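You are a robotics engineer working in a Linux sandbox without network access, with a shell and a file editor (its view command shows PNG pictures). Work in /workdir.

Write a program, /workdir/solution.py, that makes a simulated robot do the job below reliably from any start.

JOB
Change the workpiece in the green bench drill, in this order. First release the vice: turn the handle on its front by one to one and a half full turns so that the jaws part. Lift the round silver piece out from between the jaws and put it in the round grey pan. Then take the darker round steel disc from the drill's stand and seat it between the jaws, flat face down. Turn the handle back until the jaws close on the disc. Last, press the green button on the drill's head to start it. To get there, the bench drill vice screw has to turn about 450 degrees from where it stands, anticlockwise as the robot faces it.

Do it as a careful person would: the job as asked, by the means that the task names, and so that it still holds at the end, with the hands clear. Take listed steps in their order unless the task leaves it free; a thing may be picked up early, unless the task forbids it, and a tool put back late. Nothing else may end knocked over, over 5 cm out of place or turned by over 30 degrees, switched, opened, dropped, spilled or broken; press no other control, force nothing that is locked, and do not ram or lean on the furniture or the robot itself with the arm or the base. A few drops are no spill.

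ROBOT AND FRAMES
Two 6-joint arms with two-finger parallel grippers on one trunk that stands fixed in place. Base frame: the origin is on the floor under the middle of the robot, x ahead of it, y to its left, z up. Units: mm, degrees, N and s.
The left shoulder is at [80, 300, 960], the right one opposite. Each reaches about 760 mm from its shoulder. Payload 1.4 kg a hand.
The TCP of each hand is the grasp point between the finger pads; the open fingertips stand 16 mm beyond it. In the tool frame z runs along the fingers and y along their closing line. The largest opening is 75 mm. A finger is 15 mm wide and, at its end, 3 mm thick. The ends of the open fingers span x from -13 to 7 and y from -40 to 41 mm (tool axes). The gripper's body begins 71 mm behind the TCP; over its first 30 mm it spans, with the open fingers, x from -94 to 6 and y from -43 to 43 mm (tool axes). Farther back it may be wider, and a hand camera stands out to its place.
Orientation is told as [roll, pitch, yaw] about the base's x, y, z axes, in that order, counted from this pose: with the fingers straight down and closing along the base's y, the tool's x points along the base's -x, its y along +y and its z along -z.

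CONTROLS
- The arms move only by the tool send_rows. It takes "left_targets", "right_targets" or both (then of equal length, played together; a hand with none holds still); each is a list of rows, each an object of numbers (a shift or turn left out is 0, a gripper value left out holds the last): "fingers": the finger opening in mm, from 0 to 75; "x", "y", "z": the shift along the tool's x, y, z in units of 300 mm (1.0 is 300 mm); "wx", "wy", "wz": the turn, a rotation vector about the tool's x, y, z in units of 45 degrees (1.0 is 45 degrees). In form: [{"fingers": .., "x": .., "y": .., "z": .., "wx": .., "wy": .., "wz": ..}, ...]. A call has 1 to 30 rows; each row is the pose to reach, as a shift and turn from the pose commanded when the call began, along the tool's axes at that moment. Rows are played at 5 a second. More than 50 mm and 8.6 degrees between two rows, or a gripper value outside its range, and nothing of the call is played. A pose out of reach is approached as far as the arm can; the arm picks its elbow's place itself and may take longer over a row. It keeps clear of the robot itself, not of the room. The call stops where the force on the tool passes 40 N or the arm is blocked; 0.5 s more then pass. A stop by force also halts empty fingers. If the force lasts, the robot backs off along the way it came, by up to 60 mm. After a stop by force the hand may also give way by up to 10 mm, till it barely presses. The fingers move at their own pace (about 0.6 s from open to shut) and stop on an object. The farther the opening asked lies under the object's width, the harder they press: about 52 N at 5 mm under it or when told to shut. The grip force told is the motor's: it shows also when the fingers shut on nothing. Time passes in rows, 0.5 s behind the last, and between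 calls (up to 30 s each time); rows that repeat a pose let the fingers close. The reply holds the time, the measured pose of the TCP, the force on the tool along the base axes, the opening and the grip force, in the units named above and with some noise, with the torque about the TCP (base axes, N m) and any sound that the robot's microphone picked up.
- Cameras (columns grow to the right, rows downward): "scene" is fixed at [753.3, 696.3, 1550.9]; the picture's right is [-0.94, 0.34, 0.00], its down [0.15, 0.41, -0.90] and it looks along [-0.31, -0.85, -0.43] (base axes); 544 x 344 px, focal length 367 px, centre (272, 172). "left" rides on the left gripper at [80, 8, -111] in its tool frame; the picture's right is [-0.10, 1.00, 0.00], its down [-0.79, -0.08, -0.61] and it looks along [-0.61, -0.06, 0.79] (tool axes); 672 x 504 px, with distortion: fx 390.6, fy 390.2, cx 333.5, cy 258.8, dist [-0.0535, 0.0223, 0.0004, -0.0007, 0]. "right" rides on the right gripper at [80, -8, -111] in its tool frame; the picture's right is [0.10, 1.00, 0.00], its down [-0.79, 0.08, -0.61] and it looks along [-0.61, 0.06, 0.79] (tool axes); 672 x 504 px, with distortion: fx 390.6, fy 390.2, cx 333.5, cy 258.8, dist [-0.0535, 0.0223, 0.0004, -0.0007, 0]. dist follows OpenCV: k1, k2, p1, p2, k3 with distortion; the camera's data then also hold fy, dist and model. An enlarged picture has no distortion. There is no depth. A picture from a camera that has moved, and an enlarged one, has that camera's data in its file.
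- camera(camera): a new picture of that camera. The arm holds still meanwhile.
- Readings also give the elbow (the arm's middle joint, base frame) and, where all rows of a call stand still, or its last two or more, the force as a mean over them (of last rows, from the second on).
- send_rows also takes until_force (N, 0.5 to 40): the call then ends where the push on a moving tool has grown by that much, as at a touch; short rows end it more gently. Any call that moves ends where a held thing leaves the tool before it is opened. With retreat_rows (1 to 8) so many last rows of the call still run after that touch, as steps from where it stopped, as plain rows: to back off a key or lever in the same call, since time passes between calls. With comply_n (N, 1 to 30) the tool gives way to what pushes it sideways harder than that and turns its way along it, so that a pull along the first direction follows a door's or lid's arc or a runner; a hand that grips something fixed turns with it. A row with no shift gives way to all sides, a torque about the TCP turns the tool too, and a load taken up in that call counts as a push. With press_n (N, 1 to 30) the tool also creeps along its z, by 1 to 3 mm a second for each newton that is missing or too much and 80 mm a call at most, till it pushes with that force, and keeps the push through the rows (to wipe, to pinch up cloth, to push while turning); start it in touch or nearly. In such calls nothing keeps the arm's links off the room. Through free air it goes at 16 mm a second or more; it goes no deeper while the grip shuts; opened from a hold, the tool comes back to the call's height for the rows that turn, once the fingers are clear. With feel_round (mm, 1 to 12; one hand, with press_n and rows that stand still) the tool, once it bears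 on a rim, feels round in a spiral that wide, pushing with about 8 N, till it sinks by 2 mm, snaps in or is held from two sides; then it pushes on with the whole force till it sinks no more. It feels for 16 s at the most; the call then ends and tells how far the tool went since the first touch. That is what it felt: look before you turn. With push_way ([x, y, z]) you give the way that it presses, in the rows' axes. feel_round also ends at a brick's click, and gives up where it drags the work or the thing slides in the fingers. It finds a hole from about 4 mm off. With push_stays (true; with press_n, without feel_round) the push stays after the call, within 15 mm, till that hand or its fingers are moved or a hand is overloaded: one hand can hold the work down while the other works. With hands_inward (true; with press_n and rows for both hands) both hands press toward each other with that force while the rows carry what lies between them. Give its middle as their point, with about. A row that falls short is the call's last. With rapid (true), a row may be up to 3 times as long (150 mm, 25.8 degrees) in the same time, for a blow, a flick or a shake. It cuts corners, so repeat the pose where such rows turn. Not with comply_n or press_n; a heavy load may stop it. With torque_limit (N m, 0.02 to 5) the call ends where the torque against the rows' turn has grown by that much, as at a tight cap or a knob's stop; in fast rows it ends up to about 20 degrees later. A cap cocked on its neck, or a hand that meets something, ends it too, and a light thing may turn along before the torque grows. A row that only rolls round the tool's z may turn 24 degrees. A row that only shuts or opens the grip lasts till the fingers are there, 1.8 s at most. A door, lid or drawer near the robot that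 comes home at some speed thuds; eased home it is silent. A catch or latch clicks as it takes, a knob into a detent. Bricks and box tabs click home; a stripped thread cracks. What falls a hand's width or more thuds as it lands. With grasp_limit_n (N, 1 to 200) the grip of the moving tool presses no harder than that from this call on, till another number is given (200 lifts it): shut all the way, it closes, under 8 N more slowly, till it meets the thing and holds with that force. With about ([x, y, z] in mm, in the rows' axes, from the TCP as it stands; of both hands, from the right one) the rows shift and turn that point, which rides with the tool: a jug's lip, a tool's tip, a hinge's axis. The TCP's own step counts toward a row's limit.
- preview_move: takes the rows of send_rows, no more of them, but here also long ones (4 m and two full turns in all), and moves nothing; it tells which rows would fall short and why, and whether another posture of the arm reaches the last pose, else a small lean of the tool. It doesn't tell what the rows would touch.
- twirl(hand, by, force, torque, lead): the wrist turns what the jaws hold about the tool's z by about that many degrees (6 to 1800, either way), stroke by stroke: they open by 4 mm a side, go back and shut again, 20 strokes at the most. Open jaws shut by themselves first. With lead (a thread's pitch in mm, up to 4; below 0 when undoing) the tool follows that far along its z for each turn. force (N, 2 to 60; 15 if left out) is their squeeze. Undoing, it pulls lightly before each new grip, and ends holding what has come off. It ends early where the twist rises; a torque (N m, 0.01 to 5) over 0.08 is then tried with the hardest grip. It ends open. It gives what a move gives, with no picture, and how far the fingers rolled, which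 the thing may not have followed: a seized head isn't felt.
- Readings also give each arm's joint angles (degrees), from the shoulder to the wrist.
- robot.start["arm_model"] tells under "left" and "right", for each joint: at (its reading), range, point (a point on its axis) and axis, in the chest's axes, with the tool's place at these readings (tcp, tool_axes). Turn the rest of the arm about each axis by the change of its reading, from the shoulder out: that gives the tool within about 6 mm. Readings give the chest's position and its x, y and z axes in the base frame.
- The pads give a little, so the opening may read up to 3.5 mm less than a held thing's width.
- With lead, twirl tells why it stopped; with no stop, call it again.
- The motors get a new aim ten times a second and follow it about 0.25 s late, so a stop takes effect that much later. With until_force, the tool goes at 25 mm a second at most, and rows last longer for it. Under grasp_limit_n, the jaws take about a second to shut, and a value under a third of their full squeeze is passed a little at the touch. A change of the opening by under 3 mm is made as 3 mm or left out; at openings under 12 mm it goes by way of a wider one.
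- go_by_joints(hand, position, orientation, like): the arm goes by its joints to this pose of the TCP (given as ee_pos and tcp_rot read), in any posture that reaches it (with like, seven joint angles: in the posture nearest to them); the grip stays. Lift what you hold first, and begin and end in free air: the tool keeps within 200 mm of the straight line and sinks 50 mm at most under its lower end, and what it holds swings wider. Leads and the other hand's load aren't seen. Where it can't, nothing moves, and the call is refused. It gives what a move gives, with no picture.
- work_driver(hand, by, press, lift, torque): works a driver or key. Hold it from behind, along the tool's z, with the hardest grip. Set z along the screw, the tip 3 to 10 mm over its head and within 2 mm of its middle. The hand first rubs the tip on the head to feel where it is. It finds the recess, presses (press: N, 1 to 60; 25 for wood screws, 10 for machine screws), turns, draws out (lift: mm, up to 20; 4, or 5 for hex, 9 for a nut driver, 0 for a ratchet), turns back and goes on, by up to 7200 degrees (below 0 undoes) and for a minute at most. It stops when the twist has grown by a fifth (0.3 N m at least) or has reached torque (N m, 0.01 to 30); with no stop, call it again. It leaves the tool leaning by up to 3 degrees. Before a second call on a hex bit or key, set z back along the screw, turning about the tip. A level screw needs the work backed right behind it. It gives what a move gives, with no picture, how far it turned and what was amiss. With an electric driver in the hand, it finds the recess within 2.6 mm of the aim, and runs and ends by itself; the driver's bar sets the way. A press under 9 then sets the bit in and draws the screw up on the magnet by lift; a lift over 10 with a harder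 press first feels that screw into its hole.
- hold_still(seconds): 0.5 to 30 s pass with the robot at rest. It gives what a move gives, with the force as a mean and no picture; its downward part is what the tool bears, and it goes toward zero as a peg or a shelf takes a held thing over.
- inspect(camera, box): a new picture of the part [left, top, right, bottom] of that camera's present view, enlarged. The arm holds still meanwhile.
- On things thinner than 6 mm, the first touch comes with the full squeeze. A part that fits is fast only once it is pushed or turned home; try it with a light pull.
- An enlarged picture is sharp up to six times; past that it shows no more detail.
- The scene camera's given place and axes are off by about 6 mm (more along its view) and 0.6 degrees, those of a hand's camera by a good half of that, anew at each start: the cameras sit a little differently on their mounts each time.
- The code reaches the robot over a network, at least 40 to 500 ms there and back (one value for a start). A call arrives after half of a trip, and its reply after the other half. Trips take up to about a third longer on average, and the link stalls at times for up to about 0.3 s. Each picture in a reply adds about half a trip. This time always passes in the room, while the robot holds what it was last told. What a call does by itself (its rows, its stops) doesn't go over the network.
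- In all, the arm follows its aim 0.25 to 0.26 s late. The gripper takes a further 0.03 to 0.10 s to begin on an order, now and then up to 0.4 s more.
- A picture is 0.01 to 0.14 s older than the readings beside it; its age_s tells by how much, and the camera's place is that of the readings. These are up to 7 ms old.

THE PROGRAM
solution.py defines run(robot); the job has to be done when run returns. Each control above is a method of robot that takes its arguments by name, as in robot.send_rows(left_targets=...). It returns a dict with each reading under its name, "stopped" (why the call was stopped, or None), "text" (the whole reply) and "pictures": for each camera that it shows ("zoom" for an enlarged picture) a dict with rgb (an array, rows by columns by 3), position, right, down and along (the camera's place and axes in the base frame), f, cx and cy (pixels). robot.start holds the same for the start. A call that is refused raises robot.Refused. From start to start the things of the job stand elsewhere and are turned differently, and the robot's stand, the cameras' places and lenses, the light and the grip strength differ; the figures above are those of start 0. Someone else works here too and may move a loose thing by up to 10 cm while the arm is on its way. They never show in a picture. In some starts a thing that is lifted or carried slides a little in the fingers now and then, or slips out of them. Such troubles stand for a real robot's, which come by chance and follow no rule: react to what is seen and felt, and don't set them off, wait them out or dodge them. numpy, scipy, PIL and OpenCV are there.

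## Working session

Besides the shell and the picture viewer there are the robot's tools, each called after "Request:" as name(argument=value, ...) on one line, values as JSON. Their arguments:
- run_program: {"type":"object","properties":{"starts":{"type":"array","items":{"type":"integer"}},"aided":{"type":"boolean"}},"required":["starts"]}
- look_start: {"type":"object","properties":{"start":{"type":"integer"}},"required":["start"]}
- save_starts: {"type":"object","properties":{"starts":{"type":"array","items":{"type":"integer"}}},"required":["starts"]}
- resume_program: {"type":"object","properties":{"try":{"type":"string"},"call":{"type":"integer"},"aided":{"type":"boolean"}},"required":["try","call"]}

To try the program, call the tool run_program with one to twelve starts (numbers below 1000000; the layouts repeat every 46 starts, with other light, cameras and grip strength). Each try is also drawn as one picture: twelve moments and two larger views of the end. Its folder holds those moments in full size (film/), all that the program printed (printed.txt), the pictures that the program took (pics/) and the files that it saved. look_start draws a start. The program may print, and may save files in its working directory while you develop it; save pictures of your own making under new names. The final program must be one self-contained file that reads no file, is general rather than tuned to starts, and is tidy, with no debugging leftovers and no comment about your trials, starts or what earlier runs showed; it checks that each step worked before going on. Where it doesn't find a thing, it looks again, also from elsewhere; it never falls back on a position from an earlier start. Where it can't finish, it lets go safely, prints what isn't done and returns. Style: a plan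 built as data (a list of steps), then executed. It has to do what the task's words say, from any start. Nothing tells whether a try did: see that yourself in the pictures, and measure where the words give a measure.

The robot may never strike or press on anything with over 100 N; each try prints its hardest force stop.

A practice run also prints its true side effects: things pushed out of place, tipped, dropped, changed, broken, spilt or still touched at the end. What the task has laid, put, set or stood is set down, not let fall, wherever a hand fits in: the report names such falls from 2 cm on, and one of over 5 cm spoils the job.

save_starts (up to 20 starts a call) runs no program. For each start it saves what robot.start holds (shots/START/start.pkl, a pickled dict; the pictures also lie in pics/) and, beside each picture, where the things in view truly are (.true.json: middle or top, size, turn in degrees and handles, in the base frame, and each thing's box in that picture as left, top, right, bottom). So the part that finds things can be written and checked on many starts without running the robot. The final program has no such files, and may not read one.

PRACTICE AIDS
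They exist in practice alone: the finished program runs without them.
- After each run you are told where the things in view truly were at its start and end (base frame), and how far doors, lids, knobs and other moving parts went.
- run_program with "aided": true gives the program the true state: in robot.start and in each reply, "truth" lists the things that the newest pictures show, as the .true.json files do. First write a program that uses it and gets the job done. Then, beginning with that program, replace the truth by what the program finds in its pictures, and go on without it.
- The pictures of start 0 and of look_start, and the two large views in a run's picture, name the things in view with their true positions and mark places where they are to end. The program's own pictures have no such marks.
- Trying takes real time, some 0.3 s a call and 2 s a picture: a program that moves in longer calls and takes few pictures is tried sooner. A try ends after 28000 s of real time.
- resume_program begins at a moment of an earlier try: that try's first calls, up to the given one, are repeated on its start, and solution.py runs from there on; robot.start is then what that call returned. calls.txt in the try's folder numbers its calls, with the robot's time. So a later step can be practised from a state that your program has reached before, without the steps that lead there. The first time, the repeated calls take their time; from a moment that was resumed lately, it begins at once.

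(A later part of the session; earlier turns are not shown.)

```bash
cd /workdir; cat src/80_skills.py
```

```text
# ---------------------------------------------------------------- the work

PEG = HUB + (-28, 0, CRANK_RADIUS)      # where the peg is thickest, with the crank upright
PEG_IN_HAND = np.array([-3.0, 0.0, 2.0])
FINGERTIP = np.array([(FINGER_EDGE, 0, FINGER_END), (-5.5, 0, FINGER_END)])
OPEN_FOR_PEG, OPEN_FOR_PIECE = 42.0, 58.0
RIMS = {SEAT: JAW_TOP, PAN_FLOOR: STAND_TOP + 40}
# Grips on a standing piece: the fingers' tilt and the grip's drawback; for steep ones also how high the tips are over its foot.
LEVEL_GRIPS = [(80, 0), (75, 2), (85, 4), (70, 5)]
STEEP_GRIPS = [(30, 0, 5), (15, 0, 5), (0, 0, 5), (42, 0, 5), (-20, 0, 5), (50, 1, 5), (56, 2, 5), (50, 2, 8), (56, 3, 11)]
FAIR = 18                               # the merit of a transfer that is worth making
ROUGHLY, CLOSELY = (3.5, 3.5, 6.0), (1.5, 1.5, 2.5)


def peg_grip(angle, tilt, roll):
    """The tool's pose on the peg with the crank at an angle; roll is about the screw, counted like that angle."""
    axes = turn(-roll * X) @ tool_axes(0, tilt)
    return pose(axes, carry(crank_pose(angle), PEG) - axes @ PEG_IN_HAND)


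def drawn_back(tool, distance):
    return tool @ shift(-distance * Z)


def tip_height(tool):
    return carry(tool, FINGERTIP)[:, 2].min()


def with_tips_at(tool, height):
    return shift((height - tip_height(tool)) * Z) @ tool


def piece_grip(tilt, height, along):
    """The tool's pose in the frame of a standing piece, whose axis crosses the fingers so far along them."""
    axes = tool_axes(0, tilt)
    return with_tips_at(pose(axes, -axes @ (0.5, 0, along)), height)


def piece_grips(name, sites):
    """The grips [(drawback, pose)] that may serve at all of the sites. The less of the piece they hold, the worse."""
    top = PIECE_HEIGHT[name]
    if 'jaws' not in sites:
        return [(drawback + 2.5 * max(0, 15 + height - top), piece_grip(tilt, height, 8.5)) for tilt, drawback, height in STEEP_GRIPS]
    return [(drawback, piece_grip(tilt, top - 11.5, 5.0)) for tilt, drawback in LEVEL_GRIPS if sites <= {'jaws', 'deck'}]


def way_in(grip, place, azimuth, back, up):
    """Tool poses that lead to a grip on a piece at a place: waiting, over the rim around it, and there."""
    there = pose(turn(azimuth * Z), place) @ grip
    over = shift((RIMS.get(place[2], place[2]) - place[2] + 11) * Z) @ there
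    waiting = drawn_back(there, back)
    waiting[2, 3] = max(waiting[2, 3], over[2, 3]) + up
    return waiting, over, with_tips_at(there, JAW_TOP + 5) if place[2] == SEAT else there


def best(options):
    return max(options, default=None, key=lambda option: option[0])


class Worker(Cell):
    """The steps of the job."""

    def __init__(self, robot):
        super().__init__(robot)
        self.way_out, self.grip = [], None

    def back_out(self):
        way, self.way_out = self.way_out, []
        if way:
            self.active.glide(way, STEADY)

    def strokes(self, arm, by):
        """Options (merit, arm, tilt, roll, degrees) for turning the crank with one grip, by at most so much."""
        obstacles, hand = self.obstacles(arm, CRANK_PARTS | {'hub', 'neck'}, True), hand_spheres(OPEN_FOR_PEG, arm.camera)
        start, turns = self.bench.crank, np.linspace(0, by, int(abs(by) // 10) + 2)
        for tilt, roll in grid((85, 70, 55), np.arange(-100, 41, 20) * np.sign(by)):
            room = 30.0
            for number, degrees in enumerate(turns):
                grip = peg_grip(start + degrees, tilt, roll + degrees)
                postures = arm.postures([drawn_back(grip, 60), grip], spare=7)
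                room = postures and min([room] + [obstacles.clearance(arm.spheres(joints, hand)) for joints in postures])
                if not postures or room < 8:
                    break
                if number:
                    yield abs(degrees) / 4 + room / 3 + tilt / 15, arm, tilt, roll, degrees

    def crank_in_hand(self, arm):
        """The crank's angle as the hand on its peg tells it."""
        _, y, z = carry(arm.tool(), PEG_IN_HAND) - HUB
        return self.bench.crank + wrap(np.degrees(np.arctan2(y, z)) - self.bench.crank)

    def stroke(self, by):
        """Take the peg, turn the crank by as much of the angle as one grip allows, and let go. Tells if it stalled."""
        bench = self.bench
        arm, tilt, roll, degrees = self.choose((option for arm in self.arms for option in self.strokes(arm, np.clip(by, -200, 200))),
                                               'the handle is out of reach')
        self.reach(arm, drawn_back(peg_grip(bench.crank, tilt, roll), 60), OPEN_FOR_PEG)
        planned = bench.crank
        if not bench.measure_crank(self.look(arm), 20) or abs(bench.crank - planned) > 12:
            self.find_crank(90)
            raise Setback('the handle is not where it should be')
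        start = bench.crank
        grip = peg_grip(start, tilt, roll)
        arm.settle(drawn_back(grip, 55), ROUGHLY)
        self.way_out = [drawn_back(grip, 60)]
        arm.glide([grip], STEADY)
        arm.settle(grip, (2.0, 2.5, 2.5))
        if not 10 < arm.fingers(0.0) < 22:
            raise Setback('the fingers missed the handle')
        offset, stalled, self.way_out = self.crank_in_hand(arm) - start, False, []
        for part in np.array_split(np.linspace(0, degrees, int(abs(degrees) // 5) + 2)[1:], int(abs(degrees) // 30) + 1):
            arm.trace([peg_grip(start + step, tilt, roll + step) for step in part])
            bench.crank = self.crank_in_hand(arm) - offset
            stalled = abs(start + part[-1] - bench.crank) > 20
            if stalled:
                break
        self.leave_crank(arm)
        return stalled

    def leave_crank(self, arm):
        arm.relax()
        arm.fingers(OPEN_FOR_PEG)
        arm.glide([drawn_back(arm.tool(), 60)], STEADY)
        self.bench.measure_crank(self.look(arm), 40)

    def open_vice(self, least, most):
        """Turn the handle anticlockwise until it is between so many degrees from where it stood."""
        while self.bench.turned() < least:
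            if self.stroke((least + most) / 2 - self.bench.turned()):
                raise Setback('the handle does not turn')

    def close_vice(self):
        """Turn the handle clockwise until the jaws stop it, which has to be at the width of the disc."""
        while self.bench.gap() > 2 * PIECE_RADIUS - 2.5:
            if self.stroke(-200):
                break
        if abs(self.bench.gap() - 2 * PIECE_RADIUS) > 2:
            raise Setback('the jaws did not stop at the disc')

    def gauge(self, arm, name, opening):
        """A measure of the room that the arm has in a posture, aside from a piece. Fingertips need less of it."""
        obstacles, hand = self.obstacles(arm, {name}), hand_spheres(opening, arm.camera)

        def room(joints):
            spheres = arm.spheres(joints, hand)
            fine = spheres[:, 3] < 5
            return min(obstacles.clearance(spheres[~fine], 23) - 3, 3 * obstacles.clearance(spheres[fine], 6) + 3)
        return room

    def approaches(self, arm, name, grip, place):
        """Options (merit, arm, place, (azimuth, back, up)) for reaching a piece at a place with a grip."""
        room, near, far = self.gauge(arm, name, OPEN_FOR_PIECE), self.obstacles(arm, {name}), self.obstacles(arm, clutter=True)
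        piece = np.c_[carry(inverse(grip), lathe((0, 0, 0), Z, [(6, 18), (PIECE_HEIGHT[name], 18)], 12)), np.full(24, 2)]
        hand = np.r_[hand_spheres(OPEN_FOR_PIECE, arm.camera), piece]
        for azimuth in np.arange(-165, 181, 15):
            _, over, there = way_in(grip, place, azimuth, 0, 0)
            postures = arm.postures([there, over], spare=4)
            inner = min(map(room, postures)) if postures else 0
            for back, up in ((70, 4), (110, 4), (110, 35), (150, 20), (45, 45)) if inner > 0 else ():
                waiting = way_in(grip, place, azimuth, back, up)[0]
                outer = arm.postures(between(over, waiting, 25, 10), spare=4)
                if outer:
                    passage = min(min(room(joints), 3 * near.clearance(arm.spheres(joints, piece)[:24], 7)) for joints in outer)
                    aloft = far.clearance(arm.spheres(outer[-1], hand), 20)
                    seen = carry(arm.mount @ inverse(waiting), place + PIECE_HEIGHT[name] * Z)
                    framed = np.clip(30 + np.degrees(np.arctan2(seen[1], seen[2])), 0, 10)
                    if min(passage, aloft) > 0:
                        leeway = min(map(arm.leeway, postures + outer))
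                        merit = min(inner, passage, 2 * leeway) + aloft / 4 + min(leeway, 25) / 3 + framed - back / 60
                        yield merit, arm, place, (azimuth, back, up)

    def placings(self, arm, name, grip, spots):
        for drawback, spot in spots:
            for merit, *rest in self.approaches(arm, name, grip, spot):
                yield merit - drawback, *rest

    def transfers(self, name, place, spots):
        """Options (merit, arm, grip, route) for taking a piece at a place so that it can be put down at one of the spots."""
        sites = {site_of(place)} | {site_of(spot) for _, spot in spots}
        for arm, (drawback, grip) in itertools.product(self.arms, piece_grips(name, sites)):
            take = best(self.approaches(arm, name, grip, place))
            put = take and best(self.placings(arm, name, grip, spots))
            if put:
                yield min(take[0], put[0]) + (take[0] + put[0]) / 10 - drawback, arm, grip, take[3]

    def stages(self, name, spots):
        """Spots on the vice's back from which a piece can be taken on to one of the given spots."""
        for drawback, stage in self.bench.spots('deck'):
            onward = best(self.transfers(name, stage, spots))
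            if onward:
                yield drawback + max(0, 35 - onward[0]), stage

    def shoves(self, arm, name):
        """Options (merit, arm, poses, end) for pushing a piece along with the edge of the shut fingers."""
        place, room = self.bench.places[name], self.gauge(arm, name, 0.0)
        things = self.obstacles(arm, {name, 'stand', 'base'} if place[2] == BASE_TOP else {name, 'stand'})
        for azimuth, tilt, roll, length in grid(np.arange(-165, 181, 15), (30, 40, 50, 56, 62, 70), (90, -90), (40, 70)):
            axes = tool_axes(azimuth, tilt, roll)
            way, end = axes[:, 0], place + length * axes[:, 0]
            beside = pose(axes, place + turn(azimuth * Z) @ (12, 0, 7) - (PIECE_RADIUS + 9) * way - axes @ FINGERTIP[0])
            pushed = shift((length + 9) * way) @ beside
            poses = [drawn_back(beside, 120), beside, pushed, drawn_back(shift(-8 * way) @ pushed, 120)]
            inside = (abs(carry(inverse(STAND_POSE), end)[:2]) < STAND_HALF - 45).all()
            if inside and things.clearance(beads(place + 10 * way + 10 * Z, end + 10 * Z, PIECE_RADIUS, 4)) > 4:
                postures = arm.postures(poses[1:2], spare=4)
                if postures and room(postures[0]) > 0:
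                    postures = arm.postures(poses[:1] + [step for pair in zip(poses, poses[1:]) for step in between(*pair, 25, 10)], 4)
                    merit = postures and min(min(room(joints), 2 * arm.leeway(joints)) for joints in postures)
                    if postures and merit > 0:
                        yield merit + things.clearance(beads(end + 30 * Z, end + 150 * Z, 0, 5), 70) / 4, arm, poses, end

    def useful_shoves(self, name, spots):
        """The best shoves to different ends, rated also by how well the piece can be taken from there to one of the spots."""
        options = [option for arm in self.arms for option in self.shoves(arm, name)]
        for index in best_apart(np.array([option[3] for option in options]), [option[0] for option in options], 25, 5):
            merit, arm, poses, end = options[index]
            onward = best(self.transfers(name, end, spots))
            yield merit + (min(onward[0], 2 * FAIR) / 2 if onward else 0), arm, poses, end

    def shove(self, name, arm, poses, end):
        """Push a piece that cannot be gripped well where it lies into the open."""
        place = self.bench.places[name]
        self.reach(arm, poses[0], 0.0)
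        self.recognise(self.look(arm), name)
        waiting, beside, pushed, clear = (shift(self.bench.places[name] - place) @ tool for tool in poses)
        arm.settle(waiting, ROUGHLY)
        self.way_out = [waiting]
        arm.glide([drawn_back(beside, 30)], STEADY)
        arm.settle(drawn_back(beside, 30), (2.0, 2.0, 3.5))
        arm.glide([beside], STEADY)
        arm.settle(beside, (2.5, 2.5, 3.5))
        arm.glide([pushed], GENTLE)
        self.bench.places[name] = self.bench.places[name] + end - place
        self.way_out = [clear @ shift(120 * Z), clear]
        self.back_out()

    def pick(self, arm, name, grip, route):
        """Take a piece and lift it clear."""
        bench = self.bench
        self.reach(arm, way_in(grip, bench.places[name], *route)[0], OPEN_FOR_PIECE)
        self.recognise(self.look(arm), name)
        waiting, over, there = way_in(grip, bench.places[name], *route)
        arm.settle(waiting, ROUGHLY)
        self.way_out = [over, waiting]
        arm.glide([over], STEADY)
        self.look(arm)
        arm.settle(over, (2.0, 2.0, 6.0))
        arm.glide([there], STEADY)
        arm.settle(there, CLOSELY)
        if site_of(bench.places[name]) == 'jaws':
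            arm.slide((JAW_TOP - 9 - tip_height(arm.tool())) * Z)
        if abs(arm.fingers(0.0) - 39) > 4:
            raise Setback(f'the fingers missed the {name}')
        self.grip = inverse(pose(turn(route[0] * Z), bench.places.pop(name))) @ arm.tool()
        self.grip[1, 3] = 0.0
        arm.held, arm.weight = PIECES[name].moved(inverse(self.grip)), PIECE_WEIGHT[name]
        arm.glide([over], GENTLE)
        arm.settle(over, (4.0, 4.0, 5.0))
        self.way_out = [waiting]
        self.back_out()

    def examine(self, arm):
        """Look, and see how the piece sits in the fingers."""
        sight, name = self.look(arm), arm.held.name
        centre = shift(arm.held.centre)
        fit = lock_on(sight.view, [arm.held.moved(arm.mount)], sight.blockers, lambda solid: solid.name == name,
                      np.diag(np.square([3, 0.7, 3, 0.7, 3, 0.7])), self.random, arm.mount @ centre)
        if fit.support > 0.25:
            self.grip = self.grip @ centre @ inverse(nudge(fit.values)) @ inverse(centre)
            arm.held = PIECES[name].moved(inverse(self.grip))
        return sight

    def put(self, arm, spots):
        """Stand the piece in the hand at one of the spots, and let go."""
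        bench, name = self.bench, arm.held.name
        self.examine(arm)
        _, spot, route = self.choose(self.placings(arm, name, self.grip, spots), f'the {name} cannot be put down')
        self.reach(arm, way_in(self.grip, spot, *route)[0])
        sight, site = self.examine(arm), site_of(spot)
        if site == 'pan':
            pan = bench.places['pan']
            self.recognise(sight, 'pan')
            spot = spot + bench.places['pan'] - pan
        waiting, over, _ = way_in(self.grip, spot, *route)
        arm.settle(waiting, ROUGHLY)
        self.way_out = [over, waiting]
        arm.glide([over], STEADY)
        self.examine(arm)
        there = pose(turn(route[0] * Z), spot) @ self.grip
        ready = shift(((JAW_TOP - SEAT) * (site == 'jaws') + 7) * Z) @ there
        arm.glide([ready], GENTLE)
        arm.settle(ready, (2.5, 2.5, 3.5))
        if site == 'jaws':
            self.look(arm)
            arm.settle(ready, (1.0, 2.5, 3.5))
        lowest = JAW_TOP if site == 'jaws' else tip_height(there)
        arm.slide((lowest - 3 - tip_height(arm.tool())) * Z)
        arm.weight = 0.0
        arm.slide(-5 * Z)
        if tip_height(arm.tool()) > lowest + 5:
            arm.weight = PIECE_WEIGHT[name]
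            raise Setback(f'the {name} does not go down')
        arm.fingers(OPEN_FOR_PIECE)
        arm.held, bench.places[name] = None, spot
        self.back_out()

    def bring(self, name, site):
        """Bring a piece to a site. The jaws are reached with a level hand and the stand with a steep one,
        so on the way the piece is stood on the vice's back and taken anew."""
        bench = self.bench
        for arm in self.arms:
            if arm.held:
                self.put_somewhere(arm, site)
        for _ in range(6):
            place = self.locate(name)
            if site_of(place) == site:
                return
            if site == 'pan' and site_of(place) != 'jaws':
                self.locate('pan')
            spots = bench.spots(site)
            options = list(self.transfers(name, place, spots))
            if not options:
                spots = list(self.stages(name, spots))
                options = list(self.transfers(name, place, spots))
            if site_of(place) == 'stand' and not any(option[0] > FAIR for option in options):
                shoves = list(self.useful_shoves(name, spots))
                if shoves:
                    self.shove(name, *self.choose(shoves, ''))
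                    continue
            arm, grip, route = self.choose(options, f'the {name} is out of reach')
            self.pick(arm, name, grip, route)
            self.put(arm, spots)
        raise Setback(f'the {name} does not stay where it is put')

    def put_somewhere(self, arm, site):
        """Put the piece in the hand down at a site or, where its grip does not allow that, on the vice's back."""
        if site == 'pan':
            self.locate('pan')
        spots = self.bench.spots(site)
        self.put(arm, spots if any(self.placings(arm, arm.held.name, self.grip, spots)) else self.bench.spots('deck'))

    def presses(self, arm):
        """Options (merit, arm, tool) with the shut fingertips on the start button."""
        obstacles, hand = self.obstacles(arm), hand_spheres(0.0, arm.camera)
        for azimuth, tilt, roll in grid((0, -15, 15, -30, 30), (90, 100, 110, 120), (0, -45, 45)):
            axes = tool_axes(azimuth, tilt, roll)
            tool = pose(axes, BUTTON - axes @ FINGERTIP.mean(0))
            postures = arm.postures([shift(along * X) @ tool for along in (-75, -15, 15)], spare=2)
            room = postures and obstacles.clearance(arm.spheres(postures[1], hand))
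            if postures and room > 8:
                lamp = carry(inverse(shift(-75 * X) @ tool), lathe(LAMP, X, [(0, 12)], 8))
                hidden = np.mean(cast(hand_solids(0.0), arm.camera, unit(lamp - arm.camera))[0] >= 0)
                yield min(room, 12) + min(arm.leeway(postures[2]), 30) / 2 + 60 * axes[0, 2] - abs(roll) / 20 - 60 * hidden, arm, tool

    def running(self, sight):
        """Tells if the pilot lamp on the drill's head shines."""
        pixels = sight.view.project(carry(sight.to_camera, lathe(LAMP, X, [(0, 1.0), (0, 2.5), (0, 4.0)], 8)))
        return np.mean(sample(sight.view.rgb, pixels[None]).min(2) > 170) > 0.3

    def press_start(self):
        """Press the green button until it clicks, and see that the lamp is on."""
        arm, tool = self.choose((option for arm in self.arms for option in self.presses(arm)), 'the start button is out of reach')
        waiting = shift(-75 * X) @ tool
        self.reach(arm, waiting, 0.0)
        if self.running(self.look(arm)):
            return
        arm.settle(waiting, ROUGHLY)
        self.way_out = [waiting]
        arm.glide([shift(-14 * X) @ tool], STEADY)
        self.look(arm)
        arm.settle(shift(-8 * X) @ tool, (3.0, 2.0, 2.5))
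        for _ in range(16):
            arm.slide(2 * X)
            if 'click' in str(arm.reply.get('heard')) or arm.tool()[0, 3] > tool[0, 3] + 14:
                break
        self.back_out()
        if not self.running(self.look(arm)):
            raise Setback('the drill has not started')

    def recover(self):
        """After a setback: let go of anything but a piece that is safely held, and get back into the open."""
        arm = self.active
        if arm is None:
            return
        arm.send([{}])
        if arm.held and arm.opening < 30:
            arm.held, arm.weight = None, 0.0
        if not arm.held and np.linalg.norm(carry(arm.tool(), PEG_IN_HAND) - HUB) < 65:
            self.way_out = []
            self.leave_crank(arm)
        elif not arm.held and self.way_out and arm.opening < OPEN_FOR_PIECE - 3 and arm.tool()[2, 3] < BUTTON[2] - 100:
            arm.fingers(OPEN_FOR_PIECE)
        self.back_out()

    def give_up(self):
        """Put down what the hand holds, and draw the arms back."""
        for arm in self.arms:
            if arm.held:
                self.put(arm, self.bench.spots('deck'))
        self.rest()
```

```bash
cd /workdir; cat src/50_control.py src/60_bench.py
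```

```text
# ---------------------------------------------------------------- moving and looking with one arm

DEAD_BAND = np.array([0.15, 0.7, 0.5, 0.45, 0.28, 0.25])    # degrees by which friction holds each joint back
STIFFNESS = np.array([1400, 1400, 1400, 190, 190, 190])     # newton millimetres a degree
# An arm's errors: where the drill stands (6), what its joints read (6), how its hand sits on the wrist (6).
ARM_ERROR = np.array([13, 13, 2, 0.3, 0.3, 0.8] + [1.5] * 6 + [2, 2, 2, 1.2, 1.2, 1.2])
ARM_DRIFT = np.array([0] * 6 + [0.16] * 6 + [0.8, 0.8, 0.8, 0.1, 0.1, 0.1])
WIDE_OPEN = 75.0
FAST, LADEN, STEADY, GENTLE = (30, 6), (20, 4), (10, 3), (4, 1.5)   # millimetres and degrees a row


class Setback(Exception):
    """Something did not go as planned."""


class Arm:
    """An arm with its camera. Its poses are true ones in the drill's frame, as far as its looks have taught it."""

    def __init__(self, robot, name, random):
        self.robot, self.name, self.random = robot, name, random
        self.kinematics = Kinematics(robot.start, name)
        self.lead, self.bias, self.held, self.weight = np.zeros(6), np.zeros(6), None, 0.0
        self.read(robot.start)
        self.goal = self.aim = self.last_look = self.joints
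        view = View(robot.start['pictures'][name])
        self.stated_mount = inverse(view.pose) @ self.kinematics.chain(self.joints)[0]
        fingers = hand_solids(self.opening)
        fit = align([view], lambda values: [moved(fingers, nudge(values) @ self.stated_mount)],
                    lambda solid: solid.name == 'finger', [3, 3, 3.5, 0.3, 0.3, 0.3], None, (24, 16, 8, 4, 3))
        self.mount = nudge(fit.values) @ self.stated_mount
        self.camera = inverse(self.mount)[:3, 3]

    def start_from(self, drill):
        self.to_drill, self.calibrated = inverse(drill), False
        self.learn(np.zeros(len(ARM_ERROR)), np.diag(ARM_ERROR ** 2))

    def learn(self, errors, doubt):
        self.errors, self.doubt = errors, doubt
        self.frame, self.seat = nudge(errors[:6], HUB / (2, 1, 1)) @ self.to_drill, nudge(errors[12:])

    def read(self, reply):
        rotation = Rotation.from_euler('xyz', reply[self.name + '_tcp_rot'], degrees=True).as_matrix()
        self.joints = np.array(reply[self.name + '_joint angles'])[TURNING_JOINTS]
        self.refine(pose(rotation @ TOOL_DOWN, reply[self.name + '_ee_pos']))
        self.opening = reply[self.name + '_gripper_width']
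        self.reply = reply

    def refine(self, stated_tool):
        joints = self.kinematics.solve(stated_tool, self.joints, spare=-10)
        self.joints = self.joints if joints is None else joints

    def rebase(self, share=1.0):
        """In free air: go on from where the arm is, and take a share of its miss as a lasting one."""
        self.goal, self.bias = self.joints, self.bias + share * (self.goal - self.joints)

    def chain(self, joints):
        tool, points, axes = self.kinematics.chain(joints + self.errors[6:12])
        return self.frame @ tool @ self.seat, carry(self.frame, points), axes @ self.frame[:3, :3].T

    def tool(self):
        return self.chain(self.joints)[0]

    def force(self):
        return self.frame[:3, :3] @ self.reply[self.name + '_contact_force']

    def sag(self, joints):
        """Degrees by which each joint gives under the weight that the hand carries."""
        tool, points, axes = self.chain(joints)
        return -self.weight * np.cross(axes, tool[:3, 3] - points)[:, 2] / STIFFNESS

    def solids(self):
        return arm_solids(self.chain(self.joints), self.opening, self.camera)

    def hand(self):
        """Spheres that cover the hand and what it holds, in the tool's frame."""
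        load = [] if self.held is None else [[(*self.held.centre, 25)]]
        return np.concatenate([hand_spheres(self.opening, self.camera)] + load)

    def spheres(self, joints, hand):
        """The arm's spheres in a posture, with those of the hand given in the tool's frame."""
        chain = self.chain(joints)
        return np.r_[np.c_[carry(chain[0], hand[:, :3]), hand[:, 3]], link_spheres(chain)]

    def postures(self, poses, spare=3.0):
        """A posture for each of the poses, with so many degrees to spare at every joint; None if one is out of reach."""
        kinematics, found = self.kinematics, []
        for target in poses:
            joints = kinematics.posture(inverse(self.frame) @ target @ inverse(self.seat))
            if joints is None:
                return None
            found.append(joints - self.errors[6:12])
            if (found[-1] < kinematics.low + spare).any() or (found[-1] > kinematics.high - spare).any():
                return None
        return found

    def leeway(self, joints):
        """Degrees to the nearest end of a joint's range, or millimetres to the full stretch if those are fewer."""
        stretch = ((joints[2] - self.kinematics.straight) / 7.2) ** 2
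        return min(stretch, np.minimum(joints - self.kinematics.low, self.kinematics.high - joints).min())

    def send(self, rows, **options):
        try:
            reply = self.robot.send_rows(**{self.name + '_targets': rows}, **options)
        except self.robot.Refused as refusal:
            raise Setback(f'a move was refused: {refusal}')
        self.read(reply)
        if reply['stopped']:
            self.goal, self.aim, self.lead, self.bias = self.joints, self.joints - self.sag(self.joints), np.zeros(6), np.zeros(6)
        return reply['stopped']

    def follow(self, postures, eagerness=3.0):
        """Go through the postures, one a row, leading each joint by its friction and its load."""
        aims = [self.kinematics.chain(self.aim)[0]]
        for posture in postures:
            self.lead = np.clip(self.lead + eagerness * (posture - self.goal), -DEAD_BAND, DEAD_BAND)
            self.goal, self.aim = posture, posture + self.lead + self.bias - self.sag(posture)
            aims += between(aims[-1], self.kinematics.chain(self.aim)[0], 45, 8)
        for first in range(1, len(aims), 30):
            steps = [inverse(aims[first - 1]) @ aim for aim in aims[first:first + 30]]
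            rows = [np.r_[step[:3, 3] / 300, turn_vector(step[:3, :3]) / 45].tolist() for step in steps]
            stopped = self.send([dict(zip(('x', 'y', 'z', 'wx', 'wy', 'wz'), row)) for row in rows])
            if stopped:
                raise Setback(f'the {self.name} arm was stopped: {stopped}')

    def sweep(self, way, pace):
        """Go straight, by the joints, from each posture of the way to the next."""
        postures, last = [], self.chain(way[0])[0]
        for start, end in zip(way, way[1:]):
            fine = np.linspace(start, end, int(np.abs(end - start).max() / 0.25) + 2)[1:]
            for number, posture in enumerate(fine, 1):
                tool = self.chain(posture)[0]
                if number == len(fine) or len(between(last, tool, *pace)) > 1:
                    postures.append(posture)
                    last = tool
        self.follow(postures)

    def trace(self, poses):
        """Go through the poses, one a row, or as near to them as the arm can stretch."""
        postures = [self.goal]
        for target in poses:
            postures.append(self.kinematics.solve(target, postures[-1], self.chain, 0.5, 12.0))
            if postures[-1] is None:
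                raise Setback(f'the {self.name} arm cannot follow its way')
        self.follow(postures[1:])

    def glide(self, poses, pace):
        """Go straight from where the tool is aimed through each of the poses."""
        corners = [self.chain(self.goal)[0]] + list(poses)
        self.trace([step for pair in zip(corners, corners[1:]) for step in between(*pair, *pace)])

    def slide(self, vector, pace=GENTLE):
        self.glide([shift(vector) @ self.chain(self.goal)[0]], pace)

    def settle(self, target, limits):
        """In free air: bring the tool to the target, within limits along the drill's axes. Tells if it got there."""
        weights = 1 / np.r_[limits, 2.0, 2.0, 2.0]
        for attempt in range(10):
            tool, points, axes = self.chain(self.joints)
            miss = weights * np.r_[target[:3, 3] - tool[:3, 3], turn_vector(target[:3, :3] @ tool[:3, :3].T)]
            self.rebase()
            if np.abs(miss[:3]).max() < 1 and np.abs(miss[3:]).max() < 1.5:
                return True
            jacobian = weights * np.c_[np.radians(np.cross(axes, tool[:3, 3] - points)), axes]
            step = np.linalg.solve(jacobian @ jacobian.T + 0.15 * np.eye(6), jacobian @ miss)
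            self.follow([self.goal + step * (0.65 if attempt else 0.8)], 1.3)
        return False

    def relax(self):
        """Stop pressing on whatever the hand touches."""
        self.sweep([self.goal, self.joints], STEADY)

    def fingers(self, opening):
        self.send([{'fingers': opening}])
        return self.opening

    def look(self, solids, blockers):
        """Take a picture, and learn the arm's errors from how the drill lies in it."""
        view = View(self.robot.camera(camera=self.name)['pictures'][self.name])
        self.refine(view.pose @ self.stated_mount)
        travel = min(1.0, 0.3 + np.abs(self.joints - self.last_look).max() / 30)
        errors, doubt, self.last_look = self.errors, self.doubt + np.diag(ARM_DRIFT ** 2) * travel, self.joints
        expected, columns = self.mount @ inverse(self.tool()), []
        for step in np.eye(len(errors)) * 0.01:
            self.learn(errors + step, doubt)
            change = self.mount @ inverse(self.tool()) @ inverse(expected)
            columns.append(np.r_[change[:3, 3], turn_vector(change[:3, :3])] / 0.01)
        jacobian = np.array(columns).T
        spread = jacobian @ doubt @ jacobian.T
        hand = moved(hand_solids(self.opening), self.mount) + moved(blockers, expected)
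        load = [] if self.held is None else [self.held.moved(self.mount)]
        fit = lock_on(view, moved(solids, expected), hand + load, is_matched, spread, self.random)
        self.learn(errors, doubt)
        sure = fit.support > 0.25 and fit.count > 80
        if sure:
            self.calibrated = True
            gain = doubt @ jacobian.T @ np.linalg.inv(spread)
            self.learn(errors + gain @ fit.values, doubt - gain @ (spread - fit.covariance) @ gain.T)
        return Sight(view, self.mount @ inverse(self.tool()), hand, sure)


# ---------------------------------------------------------------- what is known of the work

CRANK_PARTS = {solid.name for solid in CRANK}
# Loose things may be anywhere on the stand, so the arms travel above this layer.
CLUTTER = Solid('clutter', 'plain', block((-400, 400), (-235, 235), (730, 812))).moved(STAND_POSE)


def site_of(place):
    return {SEAT: 'jaws', DECK: 'deck', PAN_FLOOR: 'pan'}.get(place[2], 'stand')


class Bench:
    """The vice's state and the places of the loose things (the middle of each foot), in the drill's frame."""

    def __init__(self):
        self.crank = self.crank_at_start = None
        self.places = {}

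    def turned(self):
        return 0.0 if self.crank_at_start is None else self.crank - self.crank_at_start

    def travel(self):
        return self.turned() * SCREW_LEAD / 360

    def gap(self):
        return FIXED_FACE - SLIDING_FACE + self.travel()

    def solids(self, without=()):
        solids = DRILL + SURROUNDINGS + moved(SLIDING_JAW, shift(-self.travel() * X))
        if self.crank is not None:
            solids += moved(CRANK, crank_pose(self.crank))
        for name, place in self.places.items():
            solids += moved(PAN if name == 'pan' else [PIECES[name]], shift(place))
        return [solid for solid in solids if solid.name not in without]

    def spots(self, site):
        """Where a piece may be stood at a site: [(drawback, place)]."""
        if site == 'jaws':
            return [(0, np.array([FIXED_FACE - self.gap() / 2, 0, SEAT]))]
        if site == 'deck':
            return [(drawback, np.array([x - self.travel(), 0, DECK])) for drawback, x in ((0, -116), (3, -141), (3, -95))]
        middle = np.r_[self.places['pan'][:2], PAN_FLOOR]
        outward = unit((middle - HUB * (0.75, 0, 0)) * (1, 1, 0))
        return [(0, middle), (3, middle + 12 * outward)] + [(6, middle + 24 * turn(angle * Z) @ outward) for angle in (0, -45, 45)]

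    def resting_places(self, name):
        """Every place where a thing could be standing."""
        stand = carry(STAND_POSE, grid(np.arange(-396, 200, 4), np.arange(-232, 236, 4), [STAND_TOP]))
        radius = TOPS[name].points[:, 0].max()
        places = [stand[(stand[:, 0] < -100 - radius) | (abs(stand[:, 1]) > 112 + radius)]]
        if name != 'pan':
            plate = grid(np.arange(-96, 130, 4), np.arange(-108, 110, 4), [BASE_TOP])
            places += [plate[np.hypot(plate[:, 0] + 40, plate[:, 1]) > 95],
                       grid(np.arange(-168, -70, 3) - self.travel(), np.arange(-42, 43, 3), [DECK]),
                       grid(np.arange(FIXED_FACE - self.gap() + 20, FIXED_FACE - 18.5, 2), np.arange(-42, 43, 2), [SEAT])]
            if 'pan' in self.places:
                middle, floor = self.places['pan'], grid(np.arange(-45, 46, 3), np.arange(-45, 46, 3), [PAN_FLOOR - STAND_TOP])
                places[0] = places[0][np.linalg.norm(places[0] - middle, axis=1) > 80]
                places.append(middle + floor[np.hypot(floor[:, 0], floor[:, 1]) < 46])
        places = np.concatenate(places)
        for other in set(PIECES) & set(self.places) - {name}:
            places = places[np.linalg.norm(places - self.places[other], axis=1) > 36]
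        return places

    def search(self, sight, name, near=None, within=0.0):
        """Candidates [(merit, place)] for a thing in a sight, best first."""
        places = self.resting_places(name)
        if near is not None:
            places = places[np.linalg.norm(places - near, axis=1) < within]
        return sight.search(TOPS[name], self.solids(without={name}), places) if len(places) else []

    def check(self, sight, name, place, within):
        """Seek a thing around a place: (merit, where it is, the share of it that the sight could show)."""
        share = sight.face(TOPS[name].moved(shift(place)), self.solids(without={name}))[1].mean()
        found = self.search(sight, name, place, within) if share > 0.25 else []
        return (*found[0], share) if found else (0.0, place, share)

    def measure_crank(self, sight, within):
        """Find the crank's angle within so many degrees of the one expected. Tells how well it was seen."""
        others, expected = self.solids(without=CRANK_PARTS), self.crank or 0.0
        angles, rest, field = expected + np.arange(-within, within + 1, 5.0), sight.scene(others), sight.view.edge_field(2)
        scores = []
        for angle in angles:
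            solids = moved(CRANK, sight.to_camera @ crank_pose(angle)) + rest
            outline = Outline(sight.view, solids, lambda solid: solid.name in CRANK_PARTS, 3)
            scores.append(outline.scores(sight.view, field, solids, [np.eye(4)])[0] if len(outline.owner) else 0.0)
        fits = [(angle, sight.fit(lambda values: moved(CRANK, shift(values[1:]) @ crank_pose(angle + values[0])), others, [5, 1, 1, 1]))
                for angle in angles[best_apart(angles[:, None], scores, 14, 3)]]
        angle, fit = max(fits, key=lambda entry: entry[1].support * entry[1].count ** 0.5)
        if fit.support > 0.25 and fit.count > 15:
            self.crank = angle + fit.values[0]
            return fit
        return None
```

```bash
cd /workdir; cat src/70_worker.py src/90_plan.py; cat src/20_model.py
```

```text
# ---------------------------------------------------------------- getting about and finding things

GAZE = turn(-22 * Y) @ Z                # a line of sight past the fingertips, in the tool's frame
VICE = np.array([-110.0, 0.0, 915.0])
SEARCH_TARGETS = [(-290, 0, STAND_TOP), (-220, 130, STAND_TOP), (-260, -150, STAND_TOP), (-60, 0, SEAT),
                  (-40, 190, STAND_TOP), (-40, -190, STAND_TOP), (-170, 0, STAND_TOP + 20)]
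CHANCE, LIKELY = 0.15, 0.28             # merits that anything may reach, and that suggest the thing sought
PROOF = 0.42                            # merit beyond chance, over several sights, that proves it


class Cell:
    """Both arms at the bench: planning their ways, and looking for things."""

    def __init__(self, robot):
        self.robot, self.random = robot, np.random.default_rng(0)
        self.bench, self.arms, self.active, self.setbacks = Bench(), [], None, 0

    def choose(self, options, complaint):
        """The best of (merit, arm, ...) options. After setbacks, chance has a say, so that tries differ."""
        options = list(options)
        if not options:
            raise Setback(complaint)
        return max(options, key=lambda option: option[0] + 4 * (option[1] is self.active)
                   + 3 * min(self.setbacks, 3) * self.random.random())[1:]

    def obstacles(self, arm, without=(), clutter=False):
        """What the arm has to keep clear of while the other one is at rest."""
        resting = [solid for other in self.arms if other is not arm
                   for solid in arm_solids(other.chain(other.kinematics.home), WIDE_OPEN, other.camera)]
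        return Obstacles(self.bench.solids(without) + moved(TRUNK, arm.frame) + resting + [CLUTTER] * clutter)

    def travel(self, arm, goal, opening=None):
        """Bring the arm to a posture by a free way, after the other has gone to rest."""
        if self.active not in (None, arm):
            self.rest()
        self.active = arm
        if opening is not None and abs(arm.opening - opening) > 2:
            arm.fingers(opening)
        obstacles, hand = self.obstacles(arm, clutter=True), arm.hand()
        ends = [(end, obstacles.clearance(arm.spheres(end, hand), 60)) for end in (arm.joints, goal)]

        def free(joints):
            needed = min([margin] + [room - 1.5 + 1.5 * np.abs(joints - end).max() for end, room in ends])
            return obstacles.clearance(arm.spheres(joints, hand), margin) >= needed

        for margin in (25, 14) if arm.calibrated else (55, 40):
            way = find_way(arm.joints, goal, free, arm.kinematics.low + 6, arm.kinematics.high - 6, self.random)
            if way:
                arm.rebase(0.3)
                return arm.sweep(way, FAST if arm.held is None else LADEN)
        raise Setback(f'the {arm.name} arm has no free way')

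    def reach(self, arm, tool, opening=None):
        """Travel to a pose of the tool."""
        postures = arm.postures([tool], 0.0)
        if not postures:
            raise Setback(f'the {arm.name} arm does not reach so far')
        self.travel(arm, postures[0], opening)

    def rest(self):
        if self.active:
            self.travel(self.active, self.active.kinematics.home)
        self.active = None

    def look(self, arm):
        others = [solid for other in self.arms if other is not arm for solid in other.solids()]
        return arm.look(self.bench.solids(), others)

    def viewpoints(self, arm, target, distance, without, used):
        """Options (merit, arm, posture) from which the arm's camera sees the target, if possible from a new side."""
        obstacles, hand, solids = self.obstacles(arm, clutter=True), arm.hand(), self.bench.solids(without)
        marks = lathe(target, Z, [(0, 18), (-8, 18)], 6)
        for azimuth, tilt, farther in grid(np.arange(-120, 121, 20), np.arange(0, 61, 15), (0, 110)):
            axes = tool_axes(azimuth, tilt)
            gaze = axes @ GAZE
            eye = target - (distance + farther) * gaze
            postures = arm.postures([pose(axes, eye - axes @ arm.camera)], spare=8)
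            if postures and obstacles.clearance(arm.spheres(postures[0], hand), 60) > (25 if arm.calibrated else 55):
                share = np.mean(cast(solids, eye, unit(marks - eye))[1] > np.linalg.norm(marks - eye, axis=1) - 5)
                novelty = min([0.4] + [np.linalg.norm(unit(target - sight.eye()) - gaze) for sight in used])
                merit = 30 * share + 15 * unit(VICE - eye) @ gaze + 20 * min(0.7, -gaze[2]) + 30 * novelty - farther / 20
                yield merit - 20 * (-gaze[2] < GRAZING) * bool(without & set(TOPS)) - np.abs(postures[0] - arm.joints).mean() / 5, arm, postures[0]

    def view(self, target, without, arms=None, distance=290, used=()):
        """Take a camera to where it sees the target, and look. An arm that holds something does all the looking."""
        arms = arms or [arm for arm in self.arms if arm.held] or self.arms
        arm, posture = self.choose((option for arm in arms for option in self.viewpoints(arm, target, distance, without, used)),
                                   'there is nowhere to look from')
        self.travel(arm, posture)
        return self.look(arm)

    def calibrate(self, arm):
        """Have the arm learn where the drill is, unless it knows."""
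        if not arm.calibrated:
            self.view(VICE, CRANK_PARTS, [arm], 340)
        if not arm.calibrated:
            raise Setback(f'the {arm.name} hand does not see the drill')

    def overview(self):
        """An enlarged view of the stand from the fixed camera."""
        region = self.scene.view.project(carry(self.scene.to_camera, block((-400, -50), (-220, 180), (STAND_TOP, JAW_TOP))))
        low, high = np.clip([region.min(0), region.max(0)], 0, self.scene.view.size)
        zoom = View(self.robot.inspect(camera='scene', box=[int(edge) for edge in (*low, *high)])['pictures']['zoom'])
        robot = [solid for arm in self.arms for solid in arm.solids()] + moved(TRUNK, self.arms[0].frame)
        return Sight(zoom, self.scene.to_camera, moved(robot, self.scene.to_camera))

    def sights(self, name, known, used):
        """Views in which to seek a thing: where it was, from the fixed camera, then all over the stand."""
        if known is not None:
            yield self.view(known + TOPS[name].centre, {name})
        self.rest()
        yield self.overview()
        for target in SEARCH_TARGETS:
            yield self.view(np.array(target, float), {name}, distance=340, used=used)

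    def evidence(self, sights, name, place):
        """How much the sights together speak for a thing at a place, and where the best of them has it."""
        checks = [self.bench.check(sight, name, place, 8) for sight in sights]
        return sum(merit - CHANCE * share for merit, _, share in checks), max(checks, key=lambda check: check[0])[1]

    def locate(self, name):
        """Find a loose thing and note its place. Looks are added, from other sides, until the evidence is enough."""
        bench, sights = self.bench, []
        known = bench.places.pop(name, None)
        for sight in self.sights(name, known, sights):
            sights.append(sight)
            if known is not None:
                merit, place, _ = bench.check(sight, name, known, 14)
                if merit > LIKELY:
                    bench.places[name] = place
                    return place
            for place in [place for merit, place in bench.search(sight, name)[:2] if merit > CHANCE]:
                for closer in (True, True, False):
                    evidence, place = self.evidence(sights, name, place)
                    if evidence > PROOF and len(sights) > 1:
                        bench.places[name] = place
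                        return place
                    if evidence < LIKELY - CHANCE or not closer:
                        break
                    sights.append(self.view(place + TOPS[name].centre, {name}, distance=240, used=sights))
        raise Setback(f'the {name} is nowhere to be seen')

    def recognise(self, sight, name):
        """Note where exactly a thing is. It is a setback if the sight shows its place without it."""
        merit, place, share = self.bench.check(sight, name, self.bench.places[name], 14)
        if merit > CHANCE:
            self.bench.places[name] = place
        elif share > 0.5 and merit < CHANCE / 2:
            raise Setback(f'the {name} is no longer where it was')

    def find_crank(self, within):
        if not self.bench.measure_crank(self.view(HUB, CRANK_PARTS, distance=260), within):
            raise Setback('the handle of the vice is not in view')

    def survey(self):
        """Find the drill, its handle and the loose things."""
        self.rest()
        picture = self.robot.camera(camera='scene') if self.setbacks else self.robot.start
        view, robot = View(picture['pictures']['scene']), list(TRUNK)
        for name in ('left', 'right'):
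            kinematics = Kinematics(self.robot.start, name)
            robot += arm_solids(kinematics.chain(kinematics.home), WIDE_OPEN, (80, 0, -111))
        fit, drill = find_drill(view, robot)[0]
        if fit.support < 0.25:
            raise Setback('the drill is not in view')
        self.scene = Sight(view, nudge(fit.values) @ inverse(view.pose) @ drill, [])
        self.arms = self.arms or [Arm(self.robot, name, self.random) for name in ('left', 'right')]
        for arm in self.arms:
            arm.start_from(drill)
        self.bench, sight = Bench(), self.overview()
        self.bench.places['silver piece'] = self.bench.spots('jaws')[0][1]
        for name in ('pan', 'steel disc'):
            for place in [place for merit, place in self.bench.search(sight, name) if merit > LIKELY and site_of(place) == 'stand'][:1]:
                self.bench.places[name] = place
        for arm in self.arms:
            self.calibrate(arm)
        self.find_crank(180)
        self.bench.crank_at_start = self.bench.crank
        for name in ('pan', 'steel disc'):
            if name not in self.bench.places:
                self.locate(name)


# ---------------------------------------------------------------- the plan

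ATTEMPTS = 7
PLAN = [
    ('find the drill and the things around it', Worker.survey, ()),
    ('release the vice', Worker.open_vice, (425, 475)),
    ('put the silver piece in the pan', Worker.bring, ('silver piece', 'pan')),
    ('seat the steel disc between the jaws', Worker.bring, ('steel disc', 'jaws')),
    ('close the jaws on the disc', Worker.close_vice, ()),
    ('start the drill', Worker.press_start, ()),
    ('draw the hands back', Worker.rest, ()),
]


def attempt(worker, step, arguments):
    """Try a step until it has worked. Tells if it did."""
    worker.setbacks = 0
    for _ in range(ATTEMPTS):
        try:
            if worker.setbacks:
                worker.recover()
            step(worker, *arguments)
            return True
        except Setback as setback:
            print('setback:', setback)
            worker.setbacks += 1
    return False


def run(robot):
    worker = Worker(robot)
    for number, (what, step, arguments) in enumerate(PLAN):
        if not attempt(worker, step, arguments):
            worker.setbacks = 0
            attempt(worker, Worker.give_up, ())
            print('not done:', '; '.join(entry[0] for entry in PLAN[number:]))
            return
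        print('done:', what)


# ---------------------------------------------------------------- shapes
# The drill's frame has its origin on the floor under the spindle, x along the vice screw away
# from the operator, y to the operator's left and z up.

STAND_TOP = 770.0
PAN_FLOOR = 774.0
BASE_TOP = 829.0
SEAT = 910.0                            # floor of the gap between the jaws
DECK = 928.0                            # flat back of the sliding jaw
JAW_TOP = 931.0
FIXED_FACE, SLIDING_FACE = 20.5, -22.5  # the jaws' faces; the sliding one at zero travel
SCREW_LEAD = 4.0
HUB = np.array([-232.0, 0.0, 905.8])
CRANK_RADIUS = 37.3
BUTTON = np.array([-63.0, 22.5, 1240.3])
LAMP = np.array([-52.0, 0.0, 1285.0])
PIECE_RADIUS = 20.0
PIECE_HEIGHT = {'silver piece': 29.0, 'steel disc': 20.0}
PIECE_WEIGHT = {'silver piece': 0.95, 'steel disc': 1.9}
STAND_POSE = pose(turn(20 * Z), (32, 3, 0))
STAND_HALF = np.array([400.0, 235.0])
SCENE_ERROR = [5, 5, 8, 0.5, 0.5, 0.5]  # how far the fixed camera may be from where it is said to be

STAND = Solid('stand', 'green', block((-400, 400), (-235, 235), (730, STAND_TOP))).moved(STAND_POSE)
DRILL = [
    Solid('bed', 'green', block((-180, 70), (-55.5, 55.5), (850, 881), 8)),
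    Solid('slide', 'plain', block((-50.2, 19.2), (-42.2, 42.2), (875, SEAT))),
    Solid('fixed plate', 'plain', block((FIXED_FACE, 26.8), (-55.1, 55.1), (900.8, 929))),
    Solid('fixed jaw', 'green', np.r_[block((27.5, 57.5), (-55.2, 55.2), (870, 929.9), 4, 4),
                                      block((27.5, 69.8), (-55.2, 55.2), (870, 912.8), 4, 4)]),
    Solid('label', 'plain', block((-115, -45), (-55.8, -40), (857.5, 873.5))),
    Solid('swivel', 'green', lathe((-40, 0, 0), Z, [(820, 78), (836, 78)], 32)),
    Solid('base', 'green', block((-110, 283), (-122, 122), (765, BASE_TOP), 21)),
    Solid('foot', 'green', lathe((180.3, 0, 0), Z, [(815, 67), (1018.5, 39.4)])),
    Solid('column', 'shiny', lathe((180.3, 0, 0), Z, [(1000, 33.3), (1200, 33.3)])),
    Solid('head', 'green', block((-50, 250.5), (-65, 65), (1170, 1350), 19.5)),
    Solid('cover', 'green', block((-80.5, 419), (-91, 91), (1309, 1416), 27.5)),
    Solid('name plate', 'plain', block((-80.8, 0), (-55, 55), (1350, 1380))),
    Solid('start button', 'green', lathe(BUTTON, X, [(0, 11.8), (20, 11.8)])),
    Solid('stop button', 'shiny', lathe(BUTTON * (1, -1, 1), X, [(0, 11.8), (20, 11.8)])),
    Solid('chuck', 'shiny', lathe((0, 0, 0), Z, [(1060.7, 13.3), (1125, 21.2), (1190, 21.2)])),
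    Solid('bit', 'shiny', lathe((0, 0, 0), Z, [(1001, 1.9), (1070, 1.9)], 8)),
    Solid('collar', 'shiny', lathe(HUB, X, [(19.2, 21.5), (38.8, 21.5)])),
    Solid('neck', 'shiny', lathe(HUB, X, [(0, 10.8), (25, 10.8)])),
    Solid('hub', 'shiny', ball(HUB, 15.9)),
]
# Known only roughly: they hide things and are kept clear of, but are not matched to pictures.
SURROUNDINGS = [
    STAND,
    Solid('feed lever', 'shiny', np.r_[ball((60, -85, 1230), 26), ball((-78, -98, 1345), 22)]),
    Solid('motor', 'green', lathe((330, 0, 0), Z, [(1140, 80), (1310, 80)])),
    Solid('post', 'green', lathe((325, 345, 0), Z, [(700, 35), (1600, 35)], 8)),
]
SLIDING_JAW = [
    Solid('deck', 'green', block((-170.9, -48.7), (-48.5, 48.5), (884, DECK), 7.6)),
    Solid('sliding jaw', 'green', block((-67.7, -30.5), (-55.2, 55.2), (910.9, 932), 6, 4)),
    Solid('sliding plate', 'plain', block((-30.7, SLIDING_FACE), (-54.3, 54.3), (911, 929.1))),
]
CRANK = [
    Solid('weight', 'shiny', ball(HUB - 25 * Z, 13.8)),
    Solid('bar', 'shiny', lathe(HUB, Z, [(0, 6.7), (35, 6.7)], 12)),
    Solid('knob', 'shiny', ball(HUB + CRANK_RADIUS * Z, 10.9)),
    Solid('peg', 'shiny', lathe(HUB + CRANK_RADIUS * Z, X, [(-44.8, 5.5), (-41, 7.2), (-28, 9), (-7, 4.8)], 12)),
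]
PIECES = {name: Solid(name, 'shiny', lathe((0, 0, 0), Z, [(0, 18.5), (1.5, 20), (height - 1.5, 20), (height, 18.5)], 32))
          for name, height in PIECE_HEIGHT.items()}
MATCHED = {solid.name for solid in DRILL + SLIDING_JAW}
PAN_RINGS = lathe((0, 0, 0), Z, [(0, 64.5), (40, 70.2), (0, 60.5), (40, 66.2)], 16).reshape(4, 16, 3)
PAN = [Solid('pan', 'plain', PAN_RINGS[:, [side - 1, side]].reshape(-1, 3)) for side in range(16)] + [
    Solid('pan', 'plain', lathe((0, 0, 0), Z, [(0, 64), (PAN_FLOOR - STAND_TOP, 64)], 16))]
# The sides of the loose things take on the colours around them, so each is looked for by its top.
TOPS = {name: Solid(name, 'shiny', lathe((0, 0, 0), Z, [(height - 1.6, 19.6), (height, 18.2)], 32))
        for name, height in PIECE_HEIGHT.items()}
TOPS['pan'] = Solid('pan', 'shiny', lathe((0, 0, 0), Z, [(39, 70.1), (39.8, 69.6)], 48))
TRUNK = [
    Solid('trunk', 'plain', block((-70, 130), (-390, 390), (850, 925))),
    Solid('trunk', 'plain', lathe((0, 0, 0), Z, [(0, 70), (850, 70)], 12)),
    Solid('trunk', 'plain', lathe((-10, 0, 0), Z, [(900, 35), (1700, 35)], 12)),
]

# Sections through a finger in the tool's frame: z, x of its back, its thickness, its back's set-off.
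FINGER_SECTIONS = [(14.5, -5.5, 2.5, 0), (-10, -28, 6.4, 0.8), (-31, -47, 14.6, 2.4), (-55, -62, 24.8, 2), (-61, -62, 24.8, 2)]
FINGER_EDGE = 6.5                       # x of the finger's straight edge
FINGER_END = 16.0
FINGERS = [(side, Solid('finger', 'shiny', [(x, side * y, z) for z, back, thick, set_off in FINGER_SECTIONS[first:first + count]
                                            for x, y in ((FINGER_EDGE, 0), (FINGER_EDGE, thick), (back, thick), (back, set_off))]))
           for side in (1, -1) for first, count in ((0, 2), (1, 2), (2, 3))]
PALM = [
    Solid('palm', 'plain', block((-94, 7), (-64, 64), (-83, -60))),
    Solid('palm', 'plain', lathe((-44, 0, 0), Z, [(-200, 31), (-83, 31)], 12)),
]


def crank_pose(angle):
    """The crank turned anticlockwise, as the operator faces it, from where its peg is on top."""
    return swing(-angle * X, HUB)


def hand_solids(opening):
    return [finger.moved(shift(side * opening / 2 * Y)) for side, finger in FINGERS] + PALM
```

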